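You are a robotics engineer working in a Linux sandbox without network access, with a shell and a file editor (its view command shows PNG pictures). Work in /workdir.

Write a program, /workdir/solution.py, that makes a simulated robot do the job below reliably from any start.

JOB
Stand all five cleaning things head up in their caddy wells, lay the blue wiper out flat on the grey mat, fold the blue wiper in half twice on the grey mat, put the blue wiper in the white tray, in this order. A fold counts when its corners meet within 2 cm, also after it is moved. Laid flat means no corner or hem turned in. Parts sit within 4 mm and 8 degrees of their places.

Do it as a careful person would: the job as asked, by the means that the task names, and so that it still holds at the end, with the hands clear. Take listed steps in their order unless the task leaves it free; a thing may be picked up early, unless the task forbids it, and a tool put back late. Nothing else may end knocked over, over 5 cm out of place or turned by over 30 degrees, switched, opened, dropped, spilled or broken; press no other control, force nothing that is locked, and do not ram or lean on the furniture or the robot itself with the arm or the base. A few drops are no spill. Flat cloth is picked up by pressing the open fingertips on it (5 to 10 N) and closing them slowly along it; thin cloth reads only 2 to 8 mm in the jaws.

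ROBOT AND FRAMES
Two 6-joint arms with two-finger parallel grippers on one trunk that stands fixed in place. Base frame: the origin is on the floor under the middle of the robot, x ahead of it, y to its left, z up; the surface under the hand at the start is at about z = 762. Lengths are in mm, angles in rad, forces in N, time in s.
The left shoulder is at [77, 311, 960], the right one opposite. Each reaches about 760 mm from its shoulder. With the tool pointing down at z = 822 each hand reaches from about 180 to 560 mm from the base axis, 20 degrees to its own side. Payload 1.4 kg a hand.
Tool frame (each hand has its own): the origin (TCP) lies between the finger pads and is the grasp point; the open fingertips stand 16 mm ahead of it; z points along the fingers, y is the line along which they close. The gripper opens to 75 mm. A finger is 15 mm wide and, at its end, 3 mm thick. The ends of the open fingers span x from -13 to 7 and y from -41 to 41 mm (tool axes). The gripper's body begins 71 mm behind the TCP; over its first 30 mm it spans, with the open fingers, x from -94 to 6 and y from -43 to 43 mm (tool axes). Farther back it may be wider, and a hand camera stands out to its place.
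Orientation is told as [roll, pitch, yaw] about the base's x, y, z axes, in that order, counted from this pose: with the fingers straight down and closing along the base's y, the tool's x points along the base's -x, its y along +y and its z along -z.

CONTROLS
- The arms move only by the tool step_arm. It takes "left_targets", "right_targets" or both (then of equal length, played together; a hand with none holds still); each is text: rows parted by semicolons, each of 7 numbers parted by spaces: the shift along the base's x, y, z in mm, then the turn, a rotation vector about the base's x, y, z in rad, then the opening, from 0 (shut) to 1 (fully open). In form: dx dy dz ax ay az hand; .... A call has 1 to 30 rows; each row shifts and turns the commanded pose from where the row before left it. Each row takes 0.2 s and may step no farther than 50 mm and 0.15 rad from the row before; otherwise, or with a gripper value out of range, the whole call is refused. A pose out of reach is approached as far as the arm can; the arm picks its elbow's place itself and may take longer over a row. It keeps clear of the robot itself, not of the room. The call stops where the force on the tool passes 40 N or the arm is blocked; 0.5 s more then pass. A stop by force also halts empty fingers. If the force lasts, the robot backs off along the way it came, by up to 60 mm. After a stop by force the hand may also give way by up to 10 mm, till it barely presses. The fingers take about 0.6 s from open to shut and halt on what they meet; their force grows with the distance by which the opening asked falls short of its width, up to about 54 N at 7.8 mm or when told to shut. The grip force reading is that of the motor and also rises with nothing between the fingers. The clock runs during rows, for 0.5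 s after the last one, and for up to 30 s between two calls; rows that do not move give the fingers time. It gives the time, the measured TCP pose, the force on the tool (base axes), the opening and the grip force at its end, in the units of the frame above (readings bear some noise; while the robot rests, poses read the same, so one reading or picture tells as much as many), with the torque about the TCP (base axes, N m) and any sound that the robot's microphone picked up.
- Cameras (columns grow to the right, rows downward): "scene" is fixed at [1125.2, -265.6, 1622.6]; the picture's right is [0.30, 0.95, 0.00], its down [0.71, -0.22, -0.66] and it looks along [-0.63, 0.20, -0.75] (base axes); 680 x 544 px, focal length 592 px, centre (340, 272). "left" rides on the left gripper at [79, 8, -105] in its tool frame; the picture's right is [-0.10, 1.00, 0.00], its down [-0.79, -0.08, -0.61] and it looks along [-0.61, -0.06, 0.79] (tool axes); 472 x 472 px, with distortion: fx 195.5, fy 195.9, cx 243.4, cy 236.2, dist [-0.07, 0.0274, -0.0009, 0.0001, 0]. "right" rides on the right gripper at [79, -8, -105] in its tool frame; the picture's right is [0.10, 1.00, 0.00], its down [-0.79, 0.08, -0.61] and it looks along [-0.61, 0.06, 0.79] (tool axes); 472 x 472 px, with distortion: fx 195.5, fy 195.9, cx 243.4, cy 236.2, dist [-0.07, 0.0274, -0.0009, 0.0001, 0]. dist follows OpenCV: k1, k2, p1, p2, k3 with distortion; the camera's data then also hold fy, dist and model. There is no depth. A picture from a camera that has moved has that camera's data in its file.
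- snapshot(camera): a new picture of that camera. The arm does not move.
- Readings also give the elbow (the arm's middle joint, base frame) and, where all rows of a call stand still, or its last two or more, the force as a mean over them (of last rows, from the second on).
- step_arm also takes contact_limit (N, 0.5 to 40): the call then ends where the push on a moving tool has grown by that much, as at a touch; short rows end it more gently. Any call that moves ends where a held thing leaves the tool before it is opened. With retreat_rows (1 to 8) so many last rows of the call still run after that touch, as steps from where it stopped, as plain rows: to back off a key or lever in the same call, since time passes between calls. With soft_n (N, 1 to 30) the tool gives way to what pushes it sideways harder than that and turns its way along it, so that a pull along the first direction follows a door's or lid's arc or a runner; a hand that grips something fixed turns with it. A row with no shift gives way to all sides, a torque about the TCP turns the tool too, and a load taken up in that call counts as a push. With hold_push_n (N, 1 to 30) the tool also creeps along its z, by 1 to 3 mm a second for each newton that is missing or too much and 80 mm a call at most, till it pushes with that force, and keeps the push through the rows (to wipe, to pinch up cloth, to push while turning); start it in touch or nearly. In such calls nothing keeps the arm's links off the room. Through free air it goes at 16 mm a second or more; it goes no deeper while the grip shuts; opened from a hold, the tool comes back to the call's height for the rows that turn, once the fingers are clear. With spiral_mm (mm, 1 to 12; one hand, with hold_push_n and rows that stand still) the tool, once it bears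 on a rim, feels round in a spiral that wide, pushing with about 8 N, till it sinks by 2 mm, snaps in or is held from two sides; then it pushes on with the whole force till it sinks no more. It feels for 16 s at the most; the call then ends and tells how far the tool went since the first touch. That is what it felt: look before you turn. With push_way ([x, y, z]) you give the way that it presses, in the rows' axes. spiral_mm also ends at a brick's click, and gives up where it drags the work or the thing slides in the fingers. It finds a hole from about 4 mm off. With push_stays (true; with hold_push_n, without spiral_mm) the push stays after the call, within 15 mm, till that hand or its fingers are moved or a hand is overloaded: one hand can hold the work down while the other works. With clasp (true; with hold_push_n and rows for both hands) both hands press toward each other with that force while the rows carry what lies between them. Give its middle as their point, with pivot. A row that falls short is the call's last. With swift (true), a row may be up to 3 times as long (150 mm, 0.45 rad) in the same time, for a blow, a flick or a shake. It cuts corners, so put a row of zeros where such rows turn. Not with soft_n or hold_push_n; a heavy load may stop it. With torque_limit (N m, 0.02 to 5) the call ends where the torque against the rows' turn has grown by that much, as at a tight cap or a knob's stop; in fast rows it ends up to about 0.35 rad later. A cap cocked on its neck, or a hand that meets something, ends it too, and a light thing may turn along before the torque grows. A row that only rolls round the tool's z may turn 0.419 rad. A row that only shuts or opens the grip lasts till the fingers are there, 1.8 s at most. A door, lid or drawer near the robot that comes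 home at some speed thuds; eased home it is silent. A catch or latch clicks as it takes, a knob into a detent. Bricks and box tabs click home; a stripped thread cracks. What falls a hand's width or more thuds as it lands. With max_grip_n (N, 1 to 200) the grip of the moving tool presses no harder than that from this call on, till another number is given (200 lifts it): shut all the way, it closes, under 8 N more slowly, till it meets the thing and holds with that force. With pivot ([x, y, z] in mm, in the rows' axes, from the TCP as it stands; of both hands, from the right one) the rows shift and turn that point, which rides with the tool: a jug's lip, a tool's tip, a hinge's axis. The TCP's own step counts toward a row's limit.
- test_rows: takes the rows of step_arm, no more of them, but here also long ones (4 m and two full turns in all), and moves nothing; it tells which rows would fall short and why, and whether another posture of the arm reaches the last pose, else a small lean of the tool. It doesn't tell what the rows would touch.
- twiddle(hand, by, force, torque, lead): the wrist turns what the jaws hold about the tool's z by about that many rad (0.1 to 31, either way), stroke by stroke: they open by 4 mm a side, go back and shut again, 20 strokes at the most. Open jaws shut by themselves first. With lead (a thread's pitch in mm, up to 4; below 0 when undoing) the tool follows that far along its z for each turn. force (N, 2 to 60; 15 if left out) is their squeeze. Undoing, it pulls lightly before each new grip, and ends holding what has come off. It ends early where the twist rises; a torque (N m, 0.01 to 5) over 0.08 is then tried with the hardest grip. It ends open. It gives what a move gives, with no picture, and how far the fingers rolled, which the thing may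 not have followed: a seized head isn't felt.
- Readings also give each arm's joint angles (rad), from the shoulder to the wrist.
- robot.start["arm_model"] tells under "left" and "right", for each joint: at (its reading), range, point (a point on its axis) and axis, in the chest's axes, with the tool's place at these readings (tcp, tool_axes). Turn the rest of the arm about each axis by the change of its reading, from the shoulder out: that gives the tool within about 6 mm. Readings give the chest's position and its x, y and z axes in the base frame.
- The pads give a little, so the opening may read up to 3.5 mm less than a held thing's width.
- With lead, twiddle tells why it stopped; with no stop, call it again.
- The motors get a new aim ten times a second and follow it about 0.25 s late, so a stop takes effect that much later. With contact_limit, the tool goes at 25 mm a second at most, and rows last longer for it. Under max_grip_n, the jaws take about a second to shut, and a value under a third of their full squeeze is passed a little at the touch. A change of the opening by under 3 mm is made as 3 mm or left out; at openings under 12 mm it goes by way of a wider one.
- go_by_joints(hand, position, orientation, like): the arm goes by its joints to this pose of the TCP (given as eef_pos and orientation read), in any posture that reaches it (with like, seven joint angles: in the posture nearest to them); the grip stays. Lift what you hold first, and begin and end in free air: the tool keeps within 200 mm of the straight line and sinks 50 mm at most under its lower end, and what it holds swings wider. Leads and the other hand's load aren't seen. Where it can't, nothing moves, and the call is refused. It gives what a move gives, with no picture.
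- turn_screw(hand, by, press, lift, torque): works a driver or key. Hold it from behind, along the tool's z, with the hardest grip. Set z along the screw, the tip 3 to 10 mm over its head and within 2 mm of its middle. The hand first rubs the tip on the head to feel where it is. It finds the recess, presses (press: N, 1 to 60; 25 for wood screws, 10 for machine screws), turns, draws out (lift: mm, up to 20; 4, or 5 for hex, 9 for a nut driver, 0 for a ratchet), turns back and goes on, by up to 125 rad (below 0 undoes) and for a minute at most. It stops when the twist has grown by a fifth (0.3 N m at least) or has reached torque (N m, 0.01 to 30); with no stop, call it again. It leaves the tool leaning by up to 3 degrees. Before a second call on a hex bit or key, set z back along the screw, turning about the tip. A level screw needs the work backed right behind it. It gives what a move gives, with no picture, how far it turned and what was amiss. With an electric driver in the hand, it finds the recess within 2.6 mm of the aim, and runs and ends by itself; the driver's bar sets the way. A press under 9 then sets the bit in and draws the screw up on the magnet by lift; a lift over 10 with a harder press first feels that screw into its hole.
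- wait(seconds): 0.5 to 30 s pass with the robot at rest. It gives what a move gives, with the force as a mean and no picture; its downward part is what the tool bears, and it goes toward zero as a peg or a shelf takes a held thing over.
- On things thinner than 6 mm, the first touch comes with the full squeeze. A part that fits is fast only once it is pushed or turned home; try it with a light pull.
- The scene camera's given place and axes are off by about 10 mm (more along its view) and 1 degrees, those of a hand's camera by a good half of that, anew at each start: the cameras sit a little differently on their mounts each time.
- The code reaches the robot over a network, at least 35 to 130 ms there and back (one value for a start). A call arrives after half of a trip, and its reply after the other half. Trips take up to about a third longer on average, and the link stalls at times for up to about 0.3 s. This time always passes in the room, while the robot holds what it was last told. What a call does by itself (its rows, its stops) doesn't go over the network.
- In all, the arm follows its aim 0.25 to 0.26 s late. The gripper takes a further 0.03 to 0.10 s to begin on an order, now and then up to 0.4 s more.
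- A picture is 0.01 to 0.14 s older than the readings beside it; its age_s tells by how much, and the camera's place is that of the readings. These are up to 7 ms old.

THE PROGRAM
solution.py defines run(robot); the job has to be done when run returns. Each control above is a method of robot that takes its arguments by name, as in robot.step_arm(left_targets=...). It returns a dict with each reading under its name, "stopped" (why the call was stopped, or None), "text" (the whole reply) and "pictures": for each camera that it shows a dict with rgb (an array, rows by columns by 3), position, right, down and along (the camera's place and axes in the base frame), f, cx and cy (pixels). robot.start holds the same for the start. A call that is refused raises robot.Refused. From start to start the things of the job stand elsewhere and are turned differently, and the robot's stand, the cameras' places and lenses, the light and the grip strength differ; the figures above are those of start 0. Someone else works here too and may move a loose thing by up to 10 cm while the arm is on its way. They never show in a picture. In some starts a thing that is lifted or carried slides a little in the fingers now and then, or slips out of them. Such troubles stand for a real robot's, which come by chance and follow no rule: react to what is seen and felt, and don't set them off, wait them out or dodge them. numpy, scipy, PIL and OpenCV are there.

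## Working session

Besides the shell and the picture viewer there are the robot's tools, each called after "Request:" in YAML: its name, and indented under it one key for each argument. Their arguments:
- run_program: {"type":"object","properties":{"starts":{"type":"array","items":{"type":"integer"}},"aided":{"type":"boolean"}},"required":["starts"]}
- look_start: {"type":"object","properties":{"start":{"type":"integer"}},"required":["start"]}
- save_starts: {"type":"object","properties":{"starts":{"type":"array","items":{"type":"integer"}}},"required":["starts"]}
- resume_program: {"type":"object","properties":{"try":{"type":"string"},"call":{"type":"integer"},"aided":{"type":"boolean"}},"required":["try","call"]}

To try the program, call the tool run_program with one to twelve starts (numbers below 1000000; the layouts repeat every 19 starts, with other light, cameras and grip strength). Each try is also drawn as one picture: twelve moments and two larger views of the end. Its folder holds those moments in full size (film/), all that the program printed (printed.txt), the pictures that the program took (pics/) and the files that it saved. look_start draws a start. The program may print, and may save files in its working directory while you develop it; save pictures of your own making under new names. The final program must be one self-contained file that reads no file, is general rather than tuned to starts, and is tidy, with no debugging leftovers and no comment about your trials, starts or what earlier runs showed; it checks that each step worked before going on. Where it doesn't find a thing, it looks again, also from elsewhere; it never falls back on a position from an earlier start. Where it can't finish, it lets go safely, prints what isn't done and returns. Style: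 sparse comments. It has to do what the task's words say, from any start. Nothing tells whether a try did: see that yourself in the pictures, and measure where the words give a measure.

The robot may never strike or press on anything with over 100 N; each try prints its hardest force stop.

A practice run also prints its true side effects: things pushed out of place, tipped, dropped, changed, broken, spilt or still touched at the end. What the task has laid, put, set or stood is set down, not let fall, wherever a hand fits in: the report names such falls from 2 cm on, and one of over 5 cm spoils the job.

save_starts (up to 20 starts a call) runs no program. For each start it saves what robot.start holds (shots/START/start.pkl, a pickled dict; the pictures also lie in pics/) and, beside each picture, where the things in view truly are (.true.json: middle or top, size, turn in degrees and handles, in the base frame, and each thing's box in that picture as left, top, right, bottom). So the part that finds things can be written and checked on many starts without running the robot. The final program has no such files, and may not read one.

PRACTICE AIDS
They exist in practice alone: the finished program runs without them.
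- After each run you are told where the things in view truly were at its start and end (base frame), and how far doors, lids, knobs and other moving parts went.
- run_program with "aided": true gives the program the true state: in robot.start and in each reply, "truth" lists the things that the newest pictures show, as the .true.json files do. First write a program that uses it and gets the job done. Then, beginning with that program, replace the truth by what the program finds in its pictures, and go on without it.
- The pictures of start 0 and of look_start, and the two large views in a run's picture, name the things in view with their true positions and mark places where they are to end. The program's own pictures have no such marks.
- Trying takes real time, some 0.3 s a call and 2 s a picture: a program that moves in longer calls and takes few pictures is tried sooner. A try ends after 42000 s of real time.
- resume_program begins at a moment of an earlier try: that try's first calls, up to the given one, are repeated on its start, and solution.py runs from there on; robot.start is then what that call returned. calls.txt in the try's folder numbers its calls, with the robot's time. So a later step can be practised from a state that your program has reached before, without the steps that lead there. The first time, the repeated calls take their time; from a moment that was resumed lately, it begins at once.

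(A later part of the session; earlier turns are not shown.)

```bash
cd /workdir && cat src/arm.py src/space.py src/rig.py
```

```text
FINGERTIP, TIP = vec(5.1, 39.1, 16.0), vec(2, 0, 15)
# A finger is a triangular plate. Along the tool's z: its far edge and its half thickness.
FINGER = [(13.5, -9, 2), (8, -13, 2.5), (1, -19, 3.2), (-7, -26, 4.2), (-16, -35, 5.6), (-27, -48, 7.7),
          (-40, -66, 10.2), (-58, -94, 13.5)]


def hand_balls(gap):
    """Balls (x, y, z, radius) that fill the hand, in the tool frame."""
    balls = [(x, way * (gap / 2 + r), z, r) for z, edge, r in FINGER for way in (-1, 1)
             for x in np.linspace(edge + r, 7 - r, 5)]
    balls += [(x, y, -87, 18) for x in (-82, -57, -32, -8) for y in (-28, 0, 28)]
    balls += [(-44, 0, z, 31) for z in (-110, -140, -170, -200)]
    return np.array(balls + [(5, 0, -123, 7), (25, 0, -123, 7), (45, 0, -123, 7), (81, 0, -121, 23)], float)


def finger_corners(gap, way):
    """Corners of a solid a little larger than one finger, in the tool frame."""
    sections = [(17.5, -6, 2)] + FINGER
    return np.array([(x, way * (gap / 2 + y), z) for z, edge, r in sections for x in (edge - 1, 9) for y in (-2, 2 * r + 2)])


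class Arm:
    """One arm, with a model of how its true pose departs from the readings, learned from its camera."""

    # Joint offsets, base shift and turn, camera shift and turn, sag, play.
    USUAL = np.r_[np.zeros(10), np.radians(-0.6), np.zeros(7), np.radians([0.05, 0.08, 0.4, 0.21, 0.17])]
    DOUBT = np.r_[np.radians([0.5, 0.5, 0.8, 4, 3, 4]), 18, 10, 4, np.radians([0.25, 0.6, 1.2]),
                  4, 4, 9, np.radians([0.45] * 3), np.radians([0.03, 0.06, 0.2, 0.15, 0.12])]
    STIFFNESS = vec(80, 80, 80, 10, 10, 10)

    def __init__(self, start, side):
        self.side, self.sign = side, 1 if side == "left" else -1
        self.chain = Chain(start, side)
        self.error, self.doubt = self.USUAL.copy(), np.diag(self.DOUBT ** 2)
        self.sightings, self.tips = [], []
        self.opening = 1.0
        self.take(start)
        self.command = self.reading
        self.mount = inv(self.reading) @ View(start["pictures"][side]).told
        self.calibrate()

    def take(self, reply):
        get = lambda key: np.array(reply[f"{self.side}_{key}"], float)
        self.reading = pose(get("eef_pos"), Rotation.from_euler("xyz", get("orientation")).as_matrix() @ TOOL_DOWN)
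        self.joints = self.chain.inverse(self.reading)
        self.force, self.gap, self.squeeze = get("contact_force"), float(get("finger_gap")), float(get("finger_force"))

    def slack(self, q, error):
        loads = self.chain.loads(q)
        slack = error[:6] + loads * np.r_[0, error[18:21], 0, 0]
        return slack + np.tanh(loads * 10) * np.r_[0, 0, 0, error[21:23], 0]

    def footing(self, error):
        return nudged(pose(self.chain.base), error[6:12]) @ pose(-self.chain.base)

    def tool_at(self, q, error=None):
        error = self.error if error is None else error
        return self.footing(error) @ self.chain.forward(q + self.slack(q, error))

    def true_mount(self, error=None):
        return self.mount @ nudged(np.eye(4), (self.error if error is None else error)[12:18])

    def joints_for(self, T):
        q = self.chain.inverse(inv(self.footing(self.error)) @ T)
        return q - self.slack(q - self.slack(q, self.error), self.error)

    def pushing(self, T, force):
        """The aim at which the soft joints make the tool, held up at T, push with this force."""
        q = self.joints_for(T)
        tool, points, axes = self.chain.frames(q)
        torques = (np.cross(apply(tool, TIP) - points, force) * axes).sum(1) / 1000
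        return self.tool_at(q + torques / self.STIFFNESS)

    def reaches(self, T, margin=0.04):
        return self.chain.margin(self.joints_for(np.asarray(T))) > margin

    def balls(self, T, gap=None):
        """Centres and radii of balls that fill the hand and the arm at tool poses T."""
        hand = hand_balls(self.gap if gap is None else gap)
        T = np.asarray(T)
        points = self.chain.frames(self.joints_for(T))[1]
        links = [points[..., j, :] * (1 - f) + points[..., j + 1, :] * f for j in (1, 2) for f in (0.2, 0.4, 0.6, 0.8, 1)]
        links = np.stack(links + [points[..., 4, :], points[..., 0, :]], -2) + self.error[6:9]
        centres = hand[:, :3] @ np.swapaxes(T[..., :3, :3], -1, -2) + T[..., None, :3, 3]
        return np.concatenate([centres, links], -2), np.r_[hand[:, 3], [44] * 10, 60, 50]

    @property
    def pose(self):
        return self.tool_at(self.joints)

    @property
    def aim(self):
        return self.tool_at(self.chain.inverse(self.command))

    @property
    def tip(self):
        return apply(self.pose, TIP)

    def camera_spread(self, q):
        camera = lambda error: self.tool_at(q, error) @ self.true_mount(error)
        now = camera(self.error)
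        J = np.array([twist_between(now, camera(self.error + step)) for step in np.diag(self.DOUBT) * 0.01]).T
        J /= self.DOUBT * 0.01
        return J @ self.doubt @ J.T + spread_of(0.7, 0.15)

    def add_sighting(self, view, q):
        noise = spread_of(0.4, 0.1)
        values, vectors = np.linalg.eigh(view.info @ np.linalg.inv(np.eye(6) + noise @ view.info))
        self.sightings.append((q, view.pose, (vectors * np.sqrt(np.maximum(values, 0))).T))

    def add_fingertips(self, view):
        """Measures the points of the open fingers where they stand against the mat."""
        for way in (-1, 1):
            point = FINGERTIP * vec(1, way, 1)
            u, v = np.round(view.pixels(apply(inv(self.true_mount()), point))).astype(int)
            patch = view.image[v - 24:v + 25, u - 22:u + 23].mean(2)
            dark = cv2.resize(patch, None, fx=4, fy=4, interpolation=cv2.INTER_CUBIC) < 0.68 * np.median(patch[:8])
            rows = np.flatnonzero(dark.any(1))
            if len(rows) and 8 < rows[0] < 170 and np.median(view.map("mat")[v - 24:v + 4, u - 22:u + 23]) > 0.7:
                columns = np.nonzero(dark[rows[0]:rows[0] + 8])[1]
                if np.ptp(columns) < 32:
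                    apex = (vec(columns.mean(), rows[0] - 0.5) + 0.5) / 4 - 0.5 + (u - 22, v - 24)
                    self.tips.append((point, apex, view.pixels))

    def calibrate(self):
        # In the middle of its field the grasp point is read nearly right, however the hand is tilted.
        middle = tool_pose((400, 280 * self.sign, 850))
        blank = (self.chain.inverse(middle), np.eye(4), np.zeros((6, 6)))
        q, seen, roots = (np.array(column) for column in zip(blank, *self.sightings))

        def misses(scaled):
            error = self.USUAL + scaled * self.DOUBT
            mount, tools = self.true_mount(error), self.tool_at(q, error)
            cameras = tools @ mount
            turn = Rotation.from_matrix(cameras[:, :3, :3] @ seen[:, :3, :3].transpose(0, 2, 1)).as_rotvec()
            twist = np.c_[cameras[:, :3, 3] - seen[:, :3, 3], turn]
            tips = [(pixels(apply(inv(mount), point)) - apex) / 0.6 for point, apex, pixels in self.tips]
            return np.r_[(roots @ twist[..., None]).ravel(), np.ravel(tips), (tools[0] - middle)[:3, 3] / 6, scaled]

        first = (self.error - self.USUAL) / self.DOUBT
        fit = optimize.least_squares(misses, first, loss="soft_l1", f_scale=2.5, max_nfev=15)
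        self.error = self.USUAL + fit.x * self.DOUBT
        self.doubt = np.linalg.inv(fit.jac.T @ fit.jac + 0.1 * np.eye(len(first))) * np.outer(self.DOUBT, self.DOUBT)
def apart(first, second):
    """Least distance between two arms' balls, for each of their poses."""
    (a, ra), (b, rb) = ((centres[..., radii > 3.5, :], radii[radii > 3.5]) for centres, radii in (first, second))
    squares = (a ** 2).sum(-1)[..., None] + (b ** 2).sum(-1)[..., None, :] - 2 * a @ np.swapaxes(b, -1, -2)
    return (np.sqrt(np.maximum(squares, 0)) - ra[:, None] - rb).min((-1, -2))


def room(balls, solids):
    """Least distance of the balls from the robot's trunk and these bodies, for each pose."""
    centres, radii = balls
    gaps = [(BEAM.gap(centres[..., :-12, :]) - radii[:-12]).min(-1) - 8, BEAM.gap(centres[..., -13, :]) - 48]
    for solid in solids:
        near = np.linalg.norm(centres - solid.pose[:3, 3], axis=-1) < radii + solid.shape.length + solid.shape.radius + 40
        gap = np.full(near.shape, 200.0)
        gap[near] = solid.gap(centres[near])
        gaps.append((gap - radii).min(-1))
    return np.min(gaps, 0)


def level(v):
    return np.asarray(v) * vec(1, 1, 0)


def tip_of(T):
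    return T[..., :3, :3] @ TIP + T[..., :3, 3]


def at_tip(tip, R):
    """Tool poses of orientation R that have the fingertips at this point."""
    place = tip - R[..., :3, :3] @ TIP
    T = np.zeros(place.shape[:-1] + (4, 4))
    T[..., :3, :3], T[..., :3, 3], T[..., 3, 3] = R[..., :3, :3], place, 1
    return T


def leaned(arm, path, square=False, margin=0.1):
    """The poses, leaned outward no more than the arm's reach asks; if square, only about the line of the fingertips."""
    path = np.reshape(path, (-1, 4, 4))
    tips = tip_of(path)
    axes = -path[:, :3, 1] if square else np.cross(unit(level(tips - arm.chain.base)), Z)

    def by(leans):
        turned = Rotation.from_rotvec((axes * leans[..., None]).reshape(-1, 3)).as_matrix()
        return at_tip(tips, turned.reshape(leans.shape + (3, 3)) @ path[:, :3, :3])

    leans = np.arange(0, 1.5, 0.05)
    margins = arm.chain.margin(arm.joints_for(by(np.tile(leans[:, None], len(path)))))
    least = leans[(np.minimum(margins, margin) - leans[:, None] * 1e-3).argmax(0)]
    if len(path) > 2:
        least[:-1] = ndimage.uniform_filter1d(ndimage.maximum_filter1d(least, 3), 3)[:-1]
    return by(least)
class Trouble(Exception):
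    """Something that the current step can't cope with."""


def between(A, B, count):
    twist = twist_between(A, B)
    return [nudged(A, twist * (k + 1) / count) for k in range(count)]


def steps_for(A, B, speed):
    twist = twist_between(A, B)
    return max(1, int(np.ceil(max(norm(twist[:3]) / speed, norm(twist[3:]) * 335 / speed))))


def find_square(view, colour, half, z):
    """Pose of the level rectangle of this colour that stands out best from the table, with its score."""
    cell, best = 6.0, (-1.0, None)
    ticks = np.arange(-150, 151) * cell
    for yaw in np.radians(np.arange(-45, 45, 5)):
        frame = pose((450, 0, z), rot(yaw * Z))
        points = apply(frame, np.stack(np.meshgrid(ticks, ticks, [0], indexing="ij"), -1)[:, :, 0])
        own, table = (view.evidence(points, name)[0] for name in (colour, "table"))
        inner, outer = (tuple(np.round(2 * (np.array(half)[::-1] + more) / cell).astype(int) | 1) for more in (-3, 20))
        total = lambda image, size: cv2.boxFilter(image, -1, size, normalize=False, borderType=cv2.BORDER_CONSTANT)
        ring = (total(table - own, outer) - total(table - own, inner)) / (np.prod(outer) - np.prod(inner))
        score = (total(own - table, inner) / np.prod(inner) + ring) / 2
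        at = np.unravel_index(score.argmax(), score.shape)
        if score[at] > best[0]:
            best = (float(score[at]), pose(points[at], frame[:3, :3]))
    return best


class Rig:
    """The robot: motion in true poses, and pictures with true camera poses."""

    def __init__(self, robot):
        self.robot = robot
        self.arms = {side: Arm(robot.start, side) for side in SIDES}
        self.left, self.right = self.arms["left"], self.arms["right"]
        self.gains = {camera: vec(1.06, 1, 1) for camera in ("scene", *SIDES)}
        self.scene_pose = self.mat = None
        self.solids = {}
        self.reply = robot.start

    def other(self, arm):
        return self.right if arm is self.left else self.left

    def note(self, reply):
        self.reply = reply
        for arm in self.arms.values():
            arm.take(reply)

    def wait(self, seconds):
        self.note(self.robot.wait(seconds=seconds))

    def play(self, paths, openings=None, **options):
        """Plays one row for each true pose; False if the robot stopped or fell short."""
        count = max(len(path) for path in paths.values())
        commands, grips = {}, {}
        for arm, path in paths.items():
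            path = np.array(list(path) + [path[-1]] * (count - len(path)))
            joints = arm.joints_for(path)
            if (arm.chain.margin(joints) < min(-0.03, arm.chain.margin(arm.joints) - 0.03)).any():
                raise Trouble(f"a move lies beyond the {arm.side} arm's reach")
            commands[arm] = arm.chain.forward(joints)
            grips[arm] = np.broadcast_to((openings or {}).get(arm, arm.opening), count)
        rows = {arm: [] for arm in paths}
        for k in range(count):
            before = {arm: commands[arm][k - 1] if k else arm.command for arm in paths}
            parts = max(steps_for(before[arm], commands[arm][k], 147 if options.get("swift") else 49) for arm in paths)
            for arm in paths:
                twist = twist_between(before[arm], commands[arm][k]) / parts
                twist[np.abs(twist) < vec(*[0.02] * 3, *[1e-4] * 3)] = 0
                rows[arm] += [np.r_[twist, grips[arm][k]]] * parts
        for first in range(0, len(rows[arm]), 30):
            batch = {arm: rows[arm][first:first + 30] for arm in paths}
            text = {arm.side + "_targets": ";".join(" ".join(f"{v:.5f}" for v in row) for row in batch[arm]) for arm in paths}
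            self.note(self.robot.step_arm(**text, **options))
            stopped = self.reply["stopped"] or any("out of reach" in key for key in self.reply)
            for arm in paths:
                arm.opening = batch[arm][-1][6]
                for row in batch[arm]:
                    arm.command = nudged(arm.command, row[:6])
                if stopped or "hold_push_n" in options or "soft_n" in options:
                    arm.command = arm.reading
                if stopped and np.ptp(grips[arm]):
                    arm.opening = min(1.0, arm.gap / 75)
            if stopped:
                log("stopped", self.reply["stopped"], [self.reply[key] for key in self.reply if "out of reach" in key])  #DBG
                return False
        return True

    def plan(self, goals, speed=40, starts=None):
        """Straight moves, together, through one pose or a list of poses for each arm."""
        stops = {arm: [starts[arm] if starts else arm.aim, *np.reshape(goal, (-1, 4, 4))] for arm, goal in goals.items()}
        paths = {arm: [] for arm in goals}
        for k in range(1, len(next(iter(stops.values())))):
            count = max(steps_for(way[k - 1], way[k], speed) for way in stops.values())
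            for arm, way in stops.items():
                paths[arm] += between(way[k - 1], way[k], count)
        return paths

    def move(self, goals, speed=40, openings=None, **options):
        return self.play(self.plan(goals, speed), openings, **options)

    def clearance(self, paths, gap=None, skip=()):
        """For each row, the least distance of the moving arms from the things, the trunk and each other."""
        solids = [body for name, body in self.solids.items() if name not in skip]
        balls = {arm: arm.balls(paths[arm], gap) if arm in paths else arm.balls([arm.aim]) for arm in self.arms.values()}
        return np.min([apart(*balls.values()) - 10] + [room(balls[arm], solids) for arm in paths], 0)

    def allows(self, paths, margin=6, **options):
        STATE["asked"] = (self, paths, options)  #DBG
        return all(arm.reaches(path, 0.02).all() for arm, path in paths.items()) and self.clearance(paths, **options).min() > margin

    def travel(self, arm, goal, opening=None):
        """Swings the arm to a pose, over or round what is in the way."""
        if arm.tip[2] < TABLE + 35:
            self.play({arm: leaned(arm, between(arm.aim, shifted(arm.aim, 60 * Z), 3))})
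        start, gap = arm.aim, max(arm.gap, 75 * (opening or 0))
        lowest = lambda path: np.min((lambda centres, radii: centres[..., 2] - radii)(*arm.balls(path, gap)), -1)
        floor = min(TABLE + 80, lowest([start, goal]).min() - 3)
        ends = self.clearance({arm: [start, goal]}, gap)
        if ends[1] < -4:
            raise Trouble(f"there is no room for the {arm.side} arm")
        raised = lambda T, z, aside=0: leaned(arm, shifted(T, vec(0, aside * arm.sign, max(0, z - T[2, 3]))))[0]
        ways = [[]] + [[raised(start, z, aside), raised(goal, z, aside)] for aside in (0, 70) for z in (860, 920, 980, 1040)]
        ways += [[raised(start, z), self.rest_pose(arm), raised(goal, z)] for z in (920, 1020)]
        for margin in (min(25, ends.min() - 3), min(8, ends.min() - 5)):
            for way in ways:
                stops = [start, *way, goal]
                path = np.concatenate([self.joint_path(arm, a, b) for a, b in zip(stops, stops[1:])])
                if self.allows({arm: path}, margin, gap=gap) and lowest(path).min() > floor:
                    if self.play({arm: path}, None if opening is None else {arm: opening}):
                        return
                    raise Trouble(f"the {arm.side} arm was stopped on its way")
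        raise Trouble(f"there is no free way for the {arm.side} arm")

    def settle(self, goals, within=1.2, tries=3):
        """Aims beyond the goals by what the joints' friction holds the tools back."""
        for _ in range(tries):
            misses = {arm: level(tip_of(goal) - arm.tip) for arm, goal in goals.items()}
            aims = {arm: [shifted(arm.aim, miss)] for arm, miss in misses.items() if within < norm(miss) < 15}
            if not aims:
                break
            self.play(aims)

    def joint_path(self, arm, start, goal, speed=42):
        first, last = arm.joints_for(np.array([start, goal]))
        rough = arm.tool_at(np.linspace(first, last, 7))
        count = max(steps_for(a, b, speed / 6) for a, b in zip(rough, rough[1:]))
        return arm.tool_at(np.linspace(first, last, count + 1)[1:])

    def grip(self, openings, rows=1, **options):
        still = {arm: [arm.aim] * rows for arm in openings}
        ramps = {arm: np.linspace(arm.opening, value, rows + 1)[1:] for arm, value in openings.items()}
        return self.play(still, ramps, **options)

    def look(self, camera, picture=None):
        picture = picture or self.robot.snapshot(camera=camera)["pictures"][camera]
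        view = View(picture, self.gains[camera])
        view.name = camera
        if camera in self.arms:
            arm = self.arms[camera]
            view.pose = arm.pose @ arm.true_mount()
            for way in (-1, 1):
                view.cover(apply(arm.pose, finger_corners(arm.gap, way)))
        elif self.scene_pose is not None:
            view.pose = self.scene_pose
        for arm in self.arms.values():
            if arm.side != camera and self.scene_pose is not None:
                view.cover_balls(*arm.balls(arm.pose))
        record(self, view, picture)  #DBG
        return view

    def balance(self, view):
        ticks = np.linspace(-0.9, 0.9, 25)
        points = apply(self.mat.pose, np.stack(np.meshgrid(*np.outer(MAT_HALF, ticks), [0]), -1).reshape(-1, 3))
        pixels = view.project(points)
        colours = view.sample(pixels[view.shows(pixels)])
        colours = colours[likeness(colours, "white") > 0.1]
        if len(colours) > 40:
            grey = np.median(colours, 0)
            self.gains[view.name] = self.gains[view.name] * (140 if view.name == "scene" else grey[1]) / grey

    def find_mat(self):
        """Finds the mat, which then is the landmark for all cameras."""
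        view = self.look("scene")
        score, place = find_square(view, "white", MAT_HALF, MAT_TOP)
        self.mat = Body(MAT, place, spread_of((15, 15, 0.01), (0.001, 0.001, 4)))
        self.balance(view)
        view = self.look("scene")
        view.spread = spread_of(10, 0.7)
        align([view], [self.mat], (14, 8, 4, 2, 2))
        self.mat.spread, self.scene_pose = None, view.pose
        return score > 0.3 and self.mat.share > 0.5

    def learn(self, arm):
        """Takes a picture with the hand's camera and improves the arm's model from the mat in it."""
        view = self.look(arm.side)
        self.register(arm, view)
        return view

    def register(self, arm, view):
        view.spread = arm.camera_spread(arm.joints)
        doubt = np.sqrt(np.diag(view.spread))
        reach = min(40, 3 + 2 * doubt[:3].max() + 450 * doubt[3:].max())
        told = view.pose
        if not arm.sightings:
            view.pose = shifted(told, self.mat.pose[:3, 3] - find_square(view, "white", MAT_HALF, MAT_TOP)[1][:3, 3])
        first = view.pose
        for wider in (1, 2.5):
            view.pose, view.spread = first, view.spread * wider ** 2
            align([view], [self.mat], [r for r in (40, 28, 18, 12, 8, 5) if r <= 1.4 * reach * wider] + [3, 2, 2])
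            if self.mat.share > 0.45:
                break
        view.spread = None
        log("register", arm.side, "reach %.0f found %.0f share %.2f" % (reach, self.mat.found, self.mat.share),  #DBG
            twist_between(told, view.pose) * vec(1, 1, 1, 57.3, 57.3, 57.3))  #DBG
        if self.mat.found < 50 or self.mat.share < 0.45:
            view.pose = told
            return False
        if not self.left.sightings + self.right.sightings:
            # The hand knows its place better than the scene camera knows the mat's.
            shift = (arm.reading - view.pose @ inv(arm.mount))[:3, 3] * vec(1, 1, 0)
            view.pose, self.mat.pose, self.scene_pose = (shifted(T, shift) for T in (view.pose, self.mat.pose, self.scene_pose))
        arm.add_sighting(view, arm.joints)
        arm.calibrate()
        return True

    def calibrate(self, arm):
        """Shows the mat to the hand's camera from several postures."""
        centre, side = self.mat.pose[:3, 3], arm.sign
        looks = [(-20, 20, 235, 0.0, 0.15, 0.0), (10, 110, 200, -0.9, 0.3, -0.6), (30, -40, 180, 0.7, 0.35, 0.0),
                 (110, 90, 190, -1.5, 0.55, 0.0), (-70, 120, 170, -0.5, 0.5, -1.6), (-60, 10, 240, 0.2, 0.55, 0.2),
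                 (-40, 170, 230, -1.3, 0.3, 1.0), (230, 30, 155, -0.3, 0.45, -0.3)]
        for x, y, z, yaw, lean, way in looks:
            place = centre + vec(x, y * side, z)
            place[0] = max(place[0], 350)
            for back in range(0, 300, 15):
                goal = tool_pose(place - back * unit((place - arm.chain.base) * vec(1, 1, 0)), yaw * side, lean, way * side)
                if arm.reaches(goal, 0.08):
                    self.play({arm: self.joint_path(arm, arm.aim, goal)}, {arm: 1.0})
                    self.wait(0.5)
                    view = self.look(arm.side)
                    if self.register(arm, view):
                        if len(arm.sightings) == 1:
                            self.balance(view)
                        arm.add_fingertips(view)
                    break
        if len(arm.sightings) < 3:
            raise Trouble(f"the {arm.side} hand's camera could not be calibrated on the mat")
        arm.calibrate()

    def rest_pose(self, arm):
        return tool_pose((270, 440 * arm.sign, 1010), 0.5 * arm.sign, 0.15, 0.6 * arm.sign)

    def park(self, *arms):
        for arm in arms or sorted(self.arms.values(), key=lambda arm: arm.tip[0]):
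            if norm(twist_between(arm.aim, self.rest_pose(arm))) > 5:
                self.travel(arm, self.rest_pose(arm))
```

```bash
cd /workdir && cat src/folds.py src/debug.py exp_lib.py exp_c.py t_f.py fake.py b.sh build.py
```

```text
def tilted(tip, way, tilt, lean, gap=0):
    """Jaws across a level hem, tilted to point `way` and leaned along the hem, with the lower finger at this point."""
    yaw = bearing(way) - np.pi / 2
    T = at_tip(tip, rot(tilt * np.cross(way, Z)) @ tool_pose((0, 0, 0), yaw, lean, yaw)[:3, :3])
    return shifted(T, gap / 2 * T[:3, 1])


class Folder(Wiper):
    """Folds the blue wiper and puts it away."""

    def check(self, length, width, z, what):
        size, stray, blunt = self.survey(z).misfit(length, width)
        pairs(self, what); log("NOTE misfit", round(size), round(stray), blunt.round(), self.on_mat()); checkpoint(self.rig, what.split()[1])  #DBG
        if size > 21 or stray > 16 or blunt.max() > 18 or not self.on_mat():
            raise Trouble(f"{what} came out askew")

    def fold_once(self):
        """Lifts the wiper by its middle line and lays it down with the hems toward the robot."""
        self.lay_ridge(0.5, 1)
        self.check(SIDE, SIDE / 2, MAT_TOP + 2, "the first fold")

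    def slide_under(self, edge, way, lean):
        """Slides the right hand's lower finger under a raised hem and clamps the hem flat."""
        rig, arm = self.rig, self.right
        low = lambda run, z: tilted(edge + run * way + z * Z, way, 1.2, lean, 56)
        rig.travel(arm, low(-25, 50), 56 / 75)
        lag = self.lower({arm: low(-20, 0)})[arm]
        STATE["tag"] = "before"; rig.look("right")  #DBG
        for runs in ((-16, -10, 4), (16,), (20,)):
            rig.move({arm: [shifted(arm.pushing(low(run, 3), -1.5 * Z), lag) for run in runs]}, 6)
            lag -= level(arm.tip - tip_of(low(runs[-1], 3)))
        STATE["tag"] = "under"; rig.look("right"); log("NOTE under", lean, arm.tip - tip_of(low(20, 3)), arm.force)  #DBG
        self.holds[arm] = None
        rig.play({arm: between(low(23, 3), tilted(edge + 28 * way + 22 * Z, way, 1.05, lean), 7)}, {arm: np.linspace(arm.opening, 0, 8)[1:]})
        rig.grip({arm: 0.0})
        STATE["tag"] = "shut"; rig.look("right"); log("NOTE clamp", arm.gap)  #DBG

    def fold_again(self):
        """Raises the right end of the strip in a ripple, takes it there and turns it over like a page."""
        rig, arm = self.rig, self.right
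        near_right, far_right, far_left, near_left = self.sheet.quad()
        way = unit(far_left + near_left - far_right - near_right)
        along = np.cross(way, Z)
        goal = self.sheet.edge_point(near_left + 63 * along, way)
        edge_of = lambda sheet: sheet.edge_point(near_right + 63 * along, -way)

        def arc(edge, lean):
            span = norm(goal - edge)
            steps = ((50, 55, 0.8), (95, 90, 0.5), (150, 100, 0.2), (span - 87, 80, 0), (span - 42, 45, 0))
            return [tilted(edge + run * unit(goal - edge) + z * Z, way, tilt, lean) for run, z, tilt in steps]

        def free(lean):
            lows = [tilted(edge_of(self.sheet) + run * way + 3 * Z, way, 1.2, lean, 56) for run in (-25, 20)]
            return rig.allows({arm: lows}, 3, gap=56) and rig.allows({arm: leaned(arm, arc(edge_of(self.sheet), lean))}, gap=45)

        lean = next(filter(free, (0.5, 0.65, 0.8, 0.35, 0.95)), None)
        if lean is None:
            raise Trouble("there is no room for the second fold")
        pinches, poses = self.approach(lambda sheet: {arm: Pinch(edge_of(sheet) + 12 * way, along, 70, force=9, rest=42)}, [arm], None)
        self.gather(pinches, poses)
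        rig.move({arm: poses[arm][0]}, 12)
        edge = pinches[arm].point - 12 * way
        self.slide_under(edge, way, lean)
        self.carry({arm: arc(edge, lean)}, 15)
        STATE["tag"] = "arc"; rig.look("scene"); log("NOTE z axis", arm.pose[:3, 2] * 10, arm.tip - goal)  #DBG
        rig.play({arm: leaned(arm, between(arm.aim, shifted(arm.aim, 20 * way + 10 * Z), 4))}, {arm: np.linspace(0.15, 0.6, 4)})
        self.withdraw(arm)
        self.check(SIDE / 2, SIDE / 2, MAT_TOP + 4, "the second fold")

    def put_away(self):
        """Pinches all four layers beside their corners, which keeps these together, and trails the packet into the tray."""
        rig, arm, tray = self.rig, self.right, self.rig.solids["tray"].pose
        near_right, far_right, far_left, near_left = self.sheet.quad()
        way = unit(far_right + far_left - near_right - near_left)
        along, floor = np.cross(Z, way), vec(*tray[:2, 3], TABLE + 4)
        at = lambda tip, way, lean: at_tip(tip, tool_pose((0, 0, 0), bearing(way), lean, bearing(way))[:3, :3])

        def lay(turn, nearer):
            way = heading(wrap(4 * bearing(tray[:3, 0])) / 4 + turn)
            end = floor + 35 * np.cross(Z, way) - (SIDE / 4 - 15 + nearer) * way
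            return {arm: [arm.aim, *rise] + [at(end + back * way + z * Z, way, 0.3) for back, z in ((135, 185), (135, 135), (70, 100), (20, 45), (0, 10))]}

        for depth in (15, 21, 27):
            self.take(lambda sheet: {arm: Pinch(sheet.edge_point(near_left - 58 * along, -way) + depth * way + 3 * Z, along, 66, force=9, rest=38)}, {arm: 0.0})
            if arm.gap > 4:
                break
            self.unpinch()
        else:
            raise Trouble("the fingers don't get all layers of the blue wiper")
        rise = [at(arm.tip + run * way + z * Z, way, lean) for run, z, lean in ((15, 40, 0.2), (70, 160, 0.4))]
        self.carry(self.first_allowed((lay(turn, nearer) for nearer in (0, 8, 16) for turn in (0, -0.2, 0.2)), True, 2), 15, True)
        STATE["tag"] = "arc"; rig.look("scene")  #DBG
        self.unpinch()
        ring = self.survey(TABLE + 8).ring
        pairs(self, "tray"); log("NOTE in tray", apply(inv(tray), ring)[:, :2].min(0), apply(inv(tray), ring)[:, :2].max(0))  #DBG
        if np.abs(apply(inv(tray), ring)[:, :2]).max() > 118:
            raise Trouble("the blue wiper isn't in the tray")
import pickle, os, base64, zlib
np.set_printoptions(precision=1, suppress=True, linewidth=200)
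LOG = []
STATE = {}
def log(*a):
    with open("dbg.txt", "a") as f:
        print("[%.0f #%d]" % (STATE["rig"].reply.get("t", 0), STATE["rig"].robot.n) if "rig" in STATE else "", *a, file=f)
class Spy:
    def __init__(s, robot):
        s.r = robot; s.start = robot.start; s.Refused = robot.Refused; s.truth = robot.start.get("truth"); s.n = 0
    def __getattr__(s, name):
        f = getattr(s.r, name)
        def call(**k):
            r = f(**k); s.n += 1
            if name == "snapshot": s.truth = r.get("truth")
            return r
        return call
def record(rig, view, picture):
    STATE["rig"] = rig
    view.number = rig.robot.n
    LOG.append(dict(n=rig.robot.n, cam=view.name, view=view, lens={k: v for k, v in picture.items() if k != "rgb"}, gain=rig.gains[view.name].copy(),
                    truth=rig.robot.truth, tools={s: a.pose for s, a in rig.arms.items()}, gaps={s: a.gap for s, a in rig.arms.items()},
                    joints={s: a.joints for s, a in rig.arms.items()}, t=rig.reply.get("t"), tag=STATE.get("tag")))
    for e in LOG[-12:-11]:
        if "view" in e: e["pose"] = e.pop("view").pose
def dump(rig, **more):
    out = [{**{k: v for k, v in e.items() if k != "view"}, **({"pose": e["view"].pose} if "view" in e else {})} for e in LOG]
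    arms = {s: dict(error=a.error, doubt=a.doubt, mount=a.mount, tips=[t[:2] for t in a.tips], sightings=a.sightings) for s, a in rig.arms.items()}
    start = {k: v for k, v in rig.robot.start.items() if k != "pictures"}
    pickle.dump(dict(log=out, arms=arms, mat=rig.mat.pose if rig.mat else None, scene=rig.scene_pose, start=start, gains=rig.gains, **more), open("log.pkl", "wb"))
def truth(rig, name):
    return next((t for t in rig.robot.truth or [] if name in t["name"]), None)
def checkpoint(rig, name, **more):
    """Saves what a resumed run needs."""
    st = STATE.get("start") or rig.robot.start
    start = {k: v for k, v in st.items() if k not in ("pictures", "text")}
    start["pictures"] = {c: {**p, "rgb": np.zeros((4, 4, 3), np.uint8)} for c, p in st["pictures"].items()}
    arms = {s: dict(error=a.error, doubt=a.doubt, sightings=a.sightings, tips=[t[:2] for t in a.tips], opening=a.opening, command=a.command) for s, a in rig.arms.items()}
    pickle.dump(dict(n=rig.robot.n, t=rig.reply.get('t', 0), start=start, arms=arms, mat=rig.mat.pose, scene=rig.scene_pose, gains=rig.gains, solids={n: b.pose for n, b in rig.solids.items()}, more=more), open(f"cp_{rig.robot.n:04d}_{name}.pkl", "wb"))
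def restore(robot):
    Ds = [pickle.loads(zlib.decompress(base64.b64decode(r))) for r in RESUME]
    D = min(Ds, key=lambda D: sum(norm(np.array(D['start']['arm_model'][s]['tcp']) * 0 + D['arms'][s]['command'][:3, 3] - robot.start[s + '_eef_pos']) for s in SIDES) + 10 * abs(D.get('t', 0) - robot.start['t']))
    spy = Spy(robot); now = spy.start; spy.start = STATE["start"] = D["start"]; spy.n = D["n"]
    rig = Rig(spy); STATE["rig"] = rig
    rig.mat, rig.scene_pose, rig.gains = Body(MAT, D["mat"]), D["scene"], D["gains"]
    rig.solids = {n: Body({**SHAPES, 'caddy': CADDY, 'tray': TRAY}[n], T) for n, T in D.get('solids', {}).items()}
    rig.note(now)
    for s, a in rig.arms.items():
        a.__dict__.update(D["arms"][s]); v = View(D["start"]["pictures"][s]); a.tips = [(*t, v.pixels) for t in a.tips]
    return rig, D["more"]
def fixed(rig, p):
    c = np.array(next(t for t in rig.robot.start['truth'] if t['name'] == 'grey mat')['top']); c[2] = MAT_TOP
    return apply(rig.mat.pose @ inv(pose(c)), p)
def own_corners(rig):
    t = truth(rig, 'blue wiper')
    return t and fixed(rig, np.array(t['own_corners']))
def report(w):
    t = truth(w.rig, 'blue wiper'); S = w.sheet
    if not t: return log('SURVEY area %.2f' % (S.area / SIDE ** 2), np.hstack(S.misfit(SIDE, SIDE)).round())
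    c = STATE['own'] = own_corners(w.rig); d = np.linalg.norm(c[:, None] - c, axis=2); q = S.quad()
    log('SURVEY open', t['lies_open'], 'area %.2f' % (S.area / SIDE ** 2), 'misfit', np.hstack(S.misfit(SIDE, SIDE)).round(), 'quad', np.linalg.norm(q - np.roll(q, 1, 0), axis=1).round(),
        'D', d[np.triu_indices(4, 1)].round(), 'z', (c[:, 2] - MAT_TOP).round(), 'top', t['top_z'])
def miss_of(w):
    if 'own' not in STATE: return ''
    return np.linalg.norm(w.sheet.quad()[:, None] - STATE['own'], axis=2).min(1).round()
def pairs(w, tag):
    c = own_corners(w.rig)
    if c is None: return log('PAIRS', tag, 'unseen')
    d = np.linalg.norm(c[:, None] - c, axis=2)[np.triu_indices(4, 1)]; e = np.linalg.norm((c[:, None] - c)[..., :2], axis=2)[np.triu_indices(4, 1)]
    log('PAIRS', tag, d[d < 100].round(), 'xy', e[d < 100].round(), 'rel', (c - vec(*c[0, :2], MAT_TOP)).round().astype(int).tolist())
def judge(w, what, *points):
    LOG[-1].setdefault('marks', []).extend(points)
    if 'own' in STATE:
        d = np.linalg.norm((np.array(points)[:, None] - STATE['own'])[..., :2], axis=2); log('CHOICE', what, d.argmin(1), d.min(1).round())
def why():
    if 'asked' not in STATE: return ''
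    rig, paths, o = STATE['asked']; b = {a: a.balls(np.array(paths[a]) if a in paths else [a.aim], o.get('gap')) for a in rig.arms.values()}; out = []
    for a, p in paths.items():
        q = a.joints_for(np.array(p)); m = a.chain.margin(q); j = np.minimum(q - a.chain.range[:, 0] - vec(0, 0, .25, 0, .1, 0), a.chain.range[:, 1] - q)[m.argmin()].argmin()
        near = min((room(b[a], [s]).min(), n) for n, s in rig.solids.items())
        out.append('%s reach %.2f %d/%d j%d beam %.0f room %.0f %s' % (a.side[0], m.min(), m.argmin(), len(m), j, room(b[a], []).min(), *near))
    return '; '.join(out) + ' apart %.0f' % apart(*b.values()).min()
RESUME = None
def true_solids(rig):
    for t in rig.robot.start['truth']:
        n={'cleaning caddy':'caddy','white tray':'tray','cleaning gel bottle':'gel bottle'}.get(t['name'],t['name'])
        sh={**SHAPES,'caddy':CADDY,'tray':TRAY}.get(n)
        if n=='wiper tray': rig.solids['tray']=Body(TRAY,pose(fixed(rig,vec(*t['top'][:2],TABLE)),rot(np.radians(t['yaw'])*Z)))
        elif sh and n!='tray':
            R=rot(np.radians(t['yaw'])*Z)
            if t['tilt']>45: R=R@rot(np.pi/2*X)
            rig.solids[n]=Body(sh,pose(fixed(rig,np.array(t['centre']))-R[:,2]*t['size'][2]/2,R))
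def setup(robot):
    if RESUME:
        rig,STATE['more']=restore(robot)
        if 'tray' not in rig.solids: true_solids(rig)
        return rig
    rig=Rig(Spy(robot)); rig.find_mat(); true_solids(rig); STATE['more']={}
    rig.park(rig.left)
    for arm in (rig.right,rig.left):
        rig.calibrate(arm); e=arm.error
        log(arm.side,len(arm.sightings),len(arm.tips),np.degrees(e[:6]),e[6:9],np.degrees(e[9:12]),e[12:15],np.degrees(e[15:18]))
        rig.park(arm)
    checkpoint(rig,'cal')
    return rig
def run(robot):
    import traceback
    rig=setup(robot)
    try: main(rig)
    except Exception: log(traceback.format_exc()[-700:]); print('EXCEPTION')
    dump(rig)
def main(rig):
    w = Folder(rig)
    try:
        w.spread(); checkpoint(rig, 'flat')
        w.fold_once(); w.fold_again(); w.put_away(); log('DONE')
    except Trouble as t: log('TROUBLE', t, why())
exec(open('fake.py').read())
msgs=[]
def log(*a): msgs.append(' '.join(map(str,a)))
def pairs(*a): pass
Folder.check=lambda *a: None
for n in map(int,sys.argv[1:]):
    rig=layout_rig(n); w=Folder(rig); rig.park(); msgs.clear(); rig.robot.taut=270
    try:
        w.sheet=rect(w.place(),294,294); st='one'; orig=w.withdraw
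        def wd(*arms): w.mid=(w.left.tip+w.right.tip)/2; w.last=w.right.aim; orig(*arms)
        w.withdraw=wd
        w.fold_once(); c=vec(w.mid[0]-10+21-73.5,w.mid[1],MAT_TOP); rig.park(); rig.robot.taut=None
        w.sheet=rect(c,147,294); st='two'; w.fold_again(); rig.park()
        w.sheet=rect(c+73.5*Y,147,147); st='tray'; f=rig.robot.reply
        def rep(): r=f(); r['right_finger_gap']=max(8,r['right_finger_gap']); return r
        rig.robot.reply=rep; w.survey=lambda z: rect(rig.solids['tray'].pose[:3,3],147,147); w.put_away()
        print(n,'ok',(c-w.mat)[:2].round(),[m[5:32] for m in msgs if 'z axis' in m],[m[11:15] for m in msgs if 'under' in m],(w.last[:3,2]*10).round(),apply(inv(rig.solids['tray'].pose),tip_of(w.last)).round(),round(rig.robot.t))
    except Trouble as t: print(n,st,t,why())
exec(open('dev.py').read())
class Fake:
    """kinematic stand-in"""
    class Refused(Exception): pass
    def __init__(s,start):
        s.start=start; s.n=0; s.truth=None; s.t=0; s.state={k:v for k,v in start.items() if k.startswith(('left','right'))}
        s.T={a:pose(start[a+'_eef_pos'],Rotation.from_euler('xyz',start[a+'_orientation']).as_matrix()@TOOL_DOWN) for a in SIDES}; s.gap={a:75 for a in SIDES}; s.taut=None
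    def reply(s):
        s.n+=1; r=dict(s.state,stopped=None,t=s.t)
        T=dict(s.T)
        if max(s.gap.values())<3 and s.taut:
            d=T['left'][:3,3]-T['right'][:3,3]; e=max(0,norm(d)-s.taut)*unit(d)/2; T={'left':shifted(T['left'],-e),'right':shifted(T['right'],e)}
        for a in SIDES:
            r[a+'_eef_pos']=T[a][:3,3]; r[a+'_orientation']=Rotation.from_matrix(T[a][:3,:3]@TOOL_DOWN).as_euler('xyz'); r[a+'_finger_gap']=s.gap[a]
        return r
    def step_arm(s,**k):
        for a in SIDES:
            if a+'_targets' in k:
                rows=[np.array(r.split(),float) for r in k[a+'_targets'].split(';')]
                for r in rows:
                    assert norm(r[:3])<=50 and norm(r[3:6])<=0.15 and 0<=r[6]<=1
                    s.T[a]=nudged(s.T[a],r[:6]); s.gap[a]=max(2,75*r[6])
        s.t+=0.2*len(rows)+0.5; return s.reply()
    def wait(s,seconds): return s.reply()
    def snapshot(s,camera):
        p=s.start['pictures'][camera]; return dict(pictures={camera:{**p,'rgb':np.zeros((8,8,3),np.uint8)}})
def log(*a): print(*a)
def record(*a): pass
def checkpoint(*a,**k): pass
def judge(*a): pass
def report(*a): pass
def fake_rig(cp):
    D=pickle.load(open(cp,'rb')); f=Fake(D['start']); rig=Rig(f); rig.mat,rig.scene_pose,rig.gains=Body(MAT,D['mat']),D['scene'],D['gains']
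    rig.solids={n:Body({**SHAPES,'caddy':CADDY,'tray':TRAY}[n],T) for n,T in D['solids'].items()}
    for s,a in rig.arms.items(): a.__dict__.update(D['arms'][s]); f.T[s]=a.command
    rig.note(f.reply()); return rig,D
def logged_sheet(run,n):
    return Sheet(view_of(next(e for e in load_run(run)['log'] if e['n']==n)))
Sheet.refine=lambda *a:None
Rig.learn=lambda *a:None
def poly(pts):
    S=Sheet.__new__(Sheet); S.z=MAT_TOP
    m=np.zeros(S.GRID.shape[:2],np.uint8); cv2.fillPoly(m,[np.int32((np.array(pts)[:,:2]-S.GRID[0,0,:2])[:,::-1]/S.CELL)],1); S.blue=np.float32(m); S.trace(); return S
def rect(c,a,b): return poly([c+vec(i*a/2,j*b/2,0) for i,j in ((1,1),(1,-1),(-1,-1),(-1,1))])
def layout_rig(n,stowed=True):
    start=pickle.load(open(f'shots/{n}/start.pkl','rb')); T={}
    for f in glob.glob(f'shots/{n}/pics/*.true.json'): T.update(tdict(json.load(open(f))['things']))
    f=Fake(start); rig=Rig(f); rig.note(f.reply()); rig.T=T
    rig.mat=Body(MAT,pose(vec(*T['grey mat']['top'][:2],MAT_TOP))); t=T['wiper tray']
    rig.solids['tray']=Body(TRAY,pose(vec(*t['top'][:2],TABLE),rot(np.radians(t['yaw'])*Z)))
    C=rig.solids['caddy']=Body(CADDY,truth_pose(T['cleaning caddy']))
    for k,sh in SHAPES.items(): rig.solids[k]=Body(sh,C.pose@pose((WELLS[k][0],0,4)) if stowed else truth_pose(T[k]))
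    return rig
#!/bin/bash
# b.sh "a.py b.py" [checkpoint glob]
cat /workdir/exp_lib.py $1 > /tmp/main.py; python3 /workdir/build.py /tmp/main.py "${@:2}"
import sys,re,base64,zlib,glob
# build.py main.py [final | checkpoint-file]: concatenates the parts
parts=open('/workdir/parts.txt').read().split()
final=len(sys.argv)>2 and sys.argv[2]=='final'
txt=[open(f'/workdir/src/{p}.py').read().rstrip('\n') for p in parts if not(final and p=='debug')]+[open(sys.argv[1]).read().rstrip('\n')]
s='\n\n\n'.join(txt)+'\n'
if final: s=''.join(l for l in s.splitlines(True) if '#DBG' not in l)
elif len(sys.argv)>2:
    fs=[sorted(glob.glob(g))[-1] for g in sys.argv[2:]]; print('resume from',fs)
    s=s.replace('RESUME = None','RESUME = %r'%[base64.b64encode(zlib.compress(open(f,'rb').read())) for f in fs])
open('/workdir/solution.py','w').write(s); compile(s,'solution.py','exec')
```

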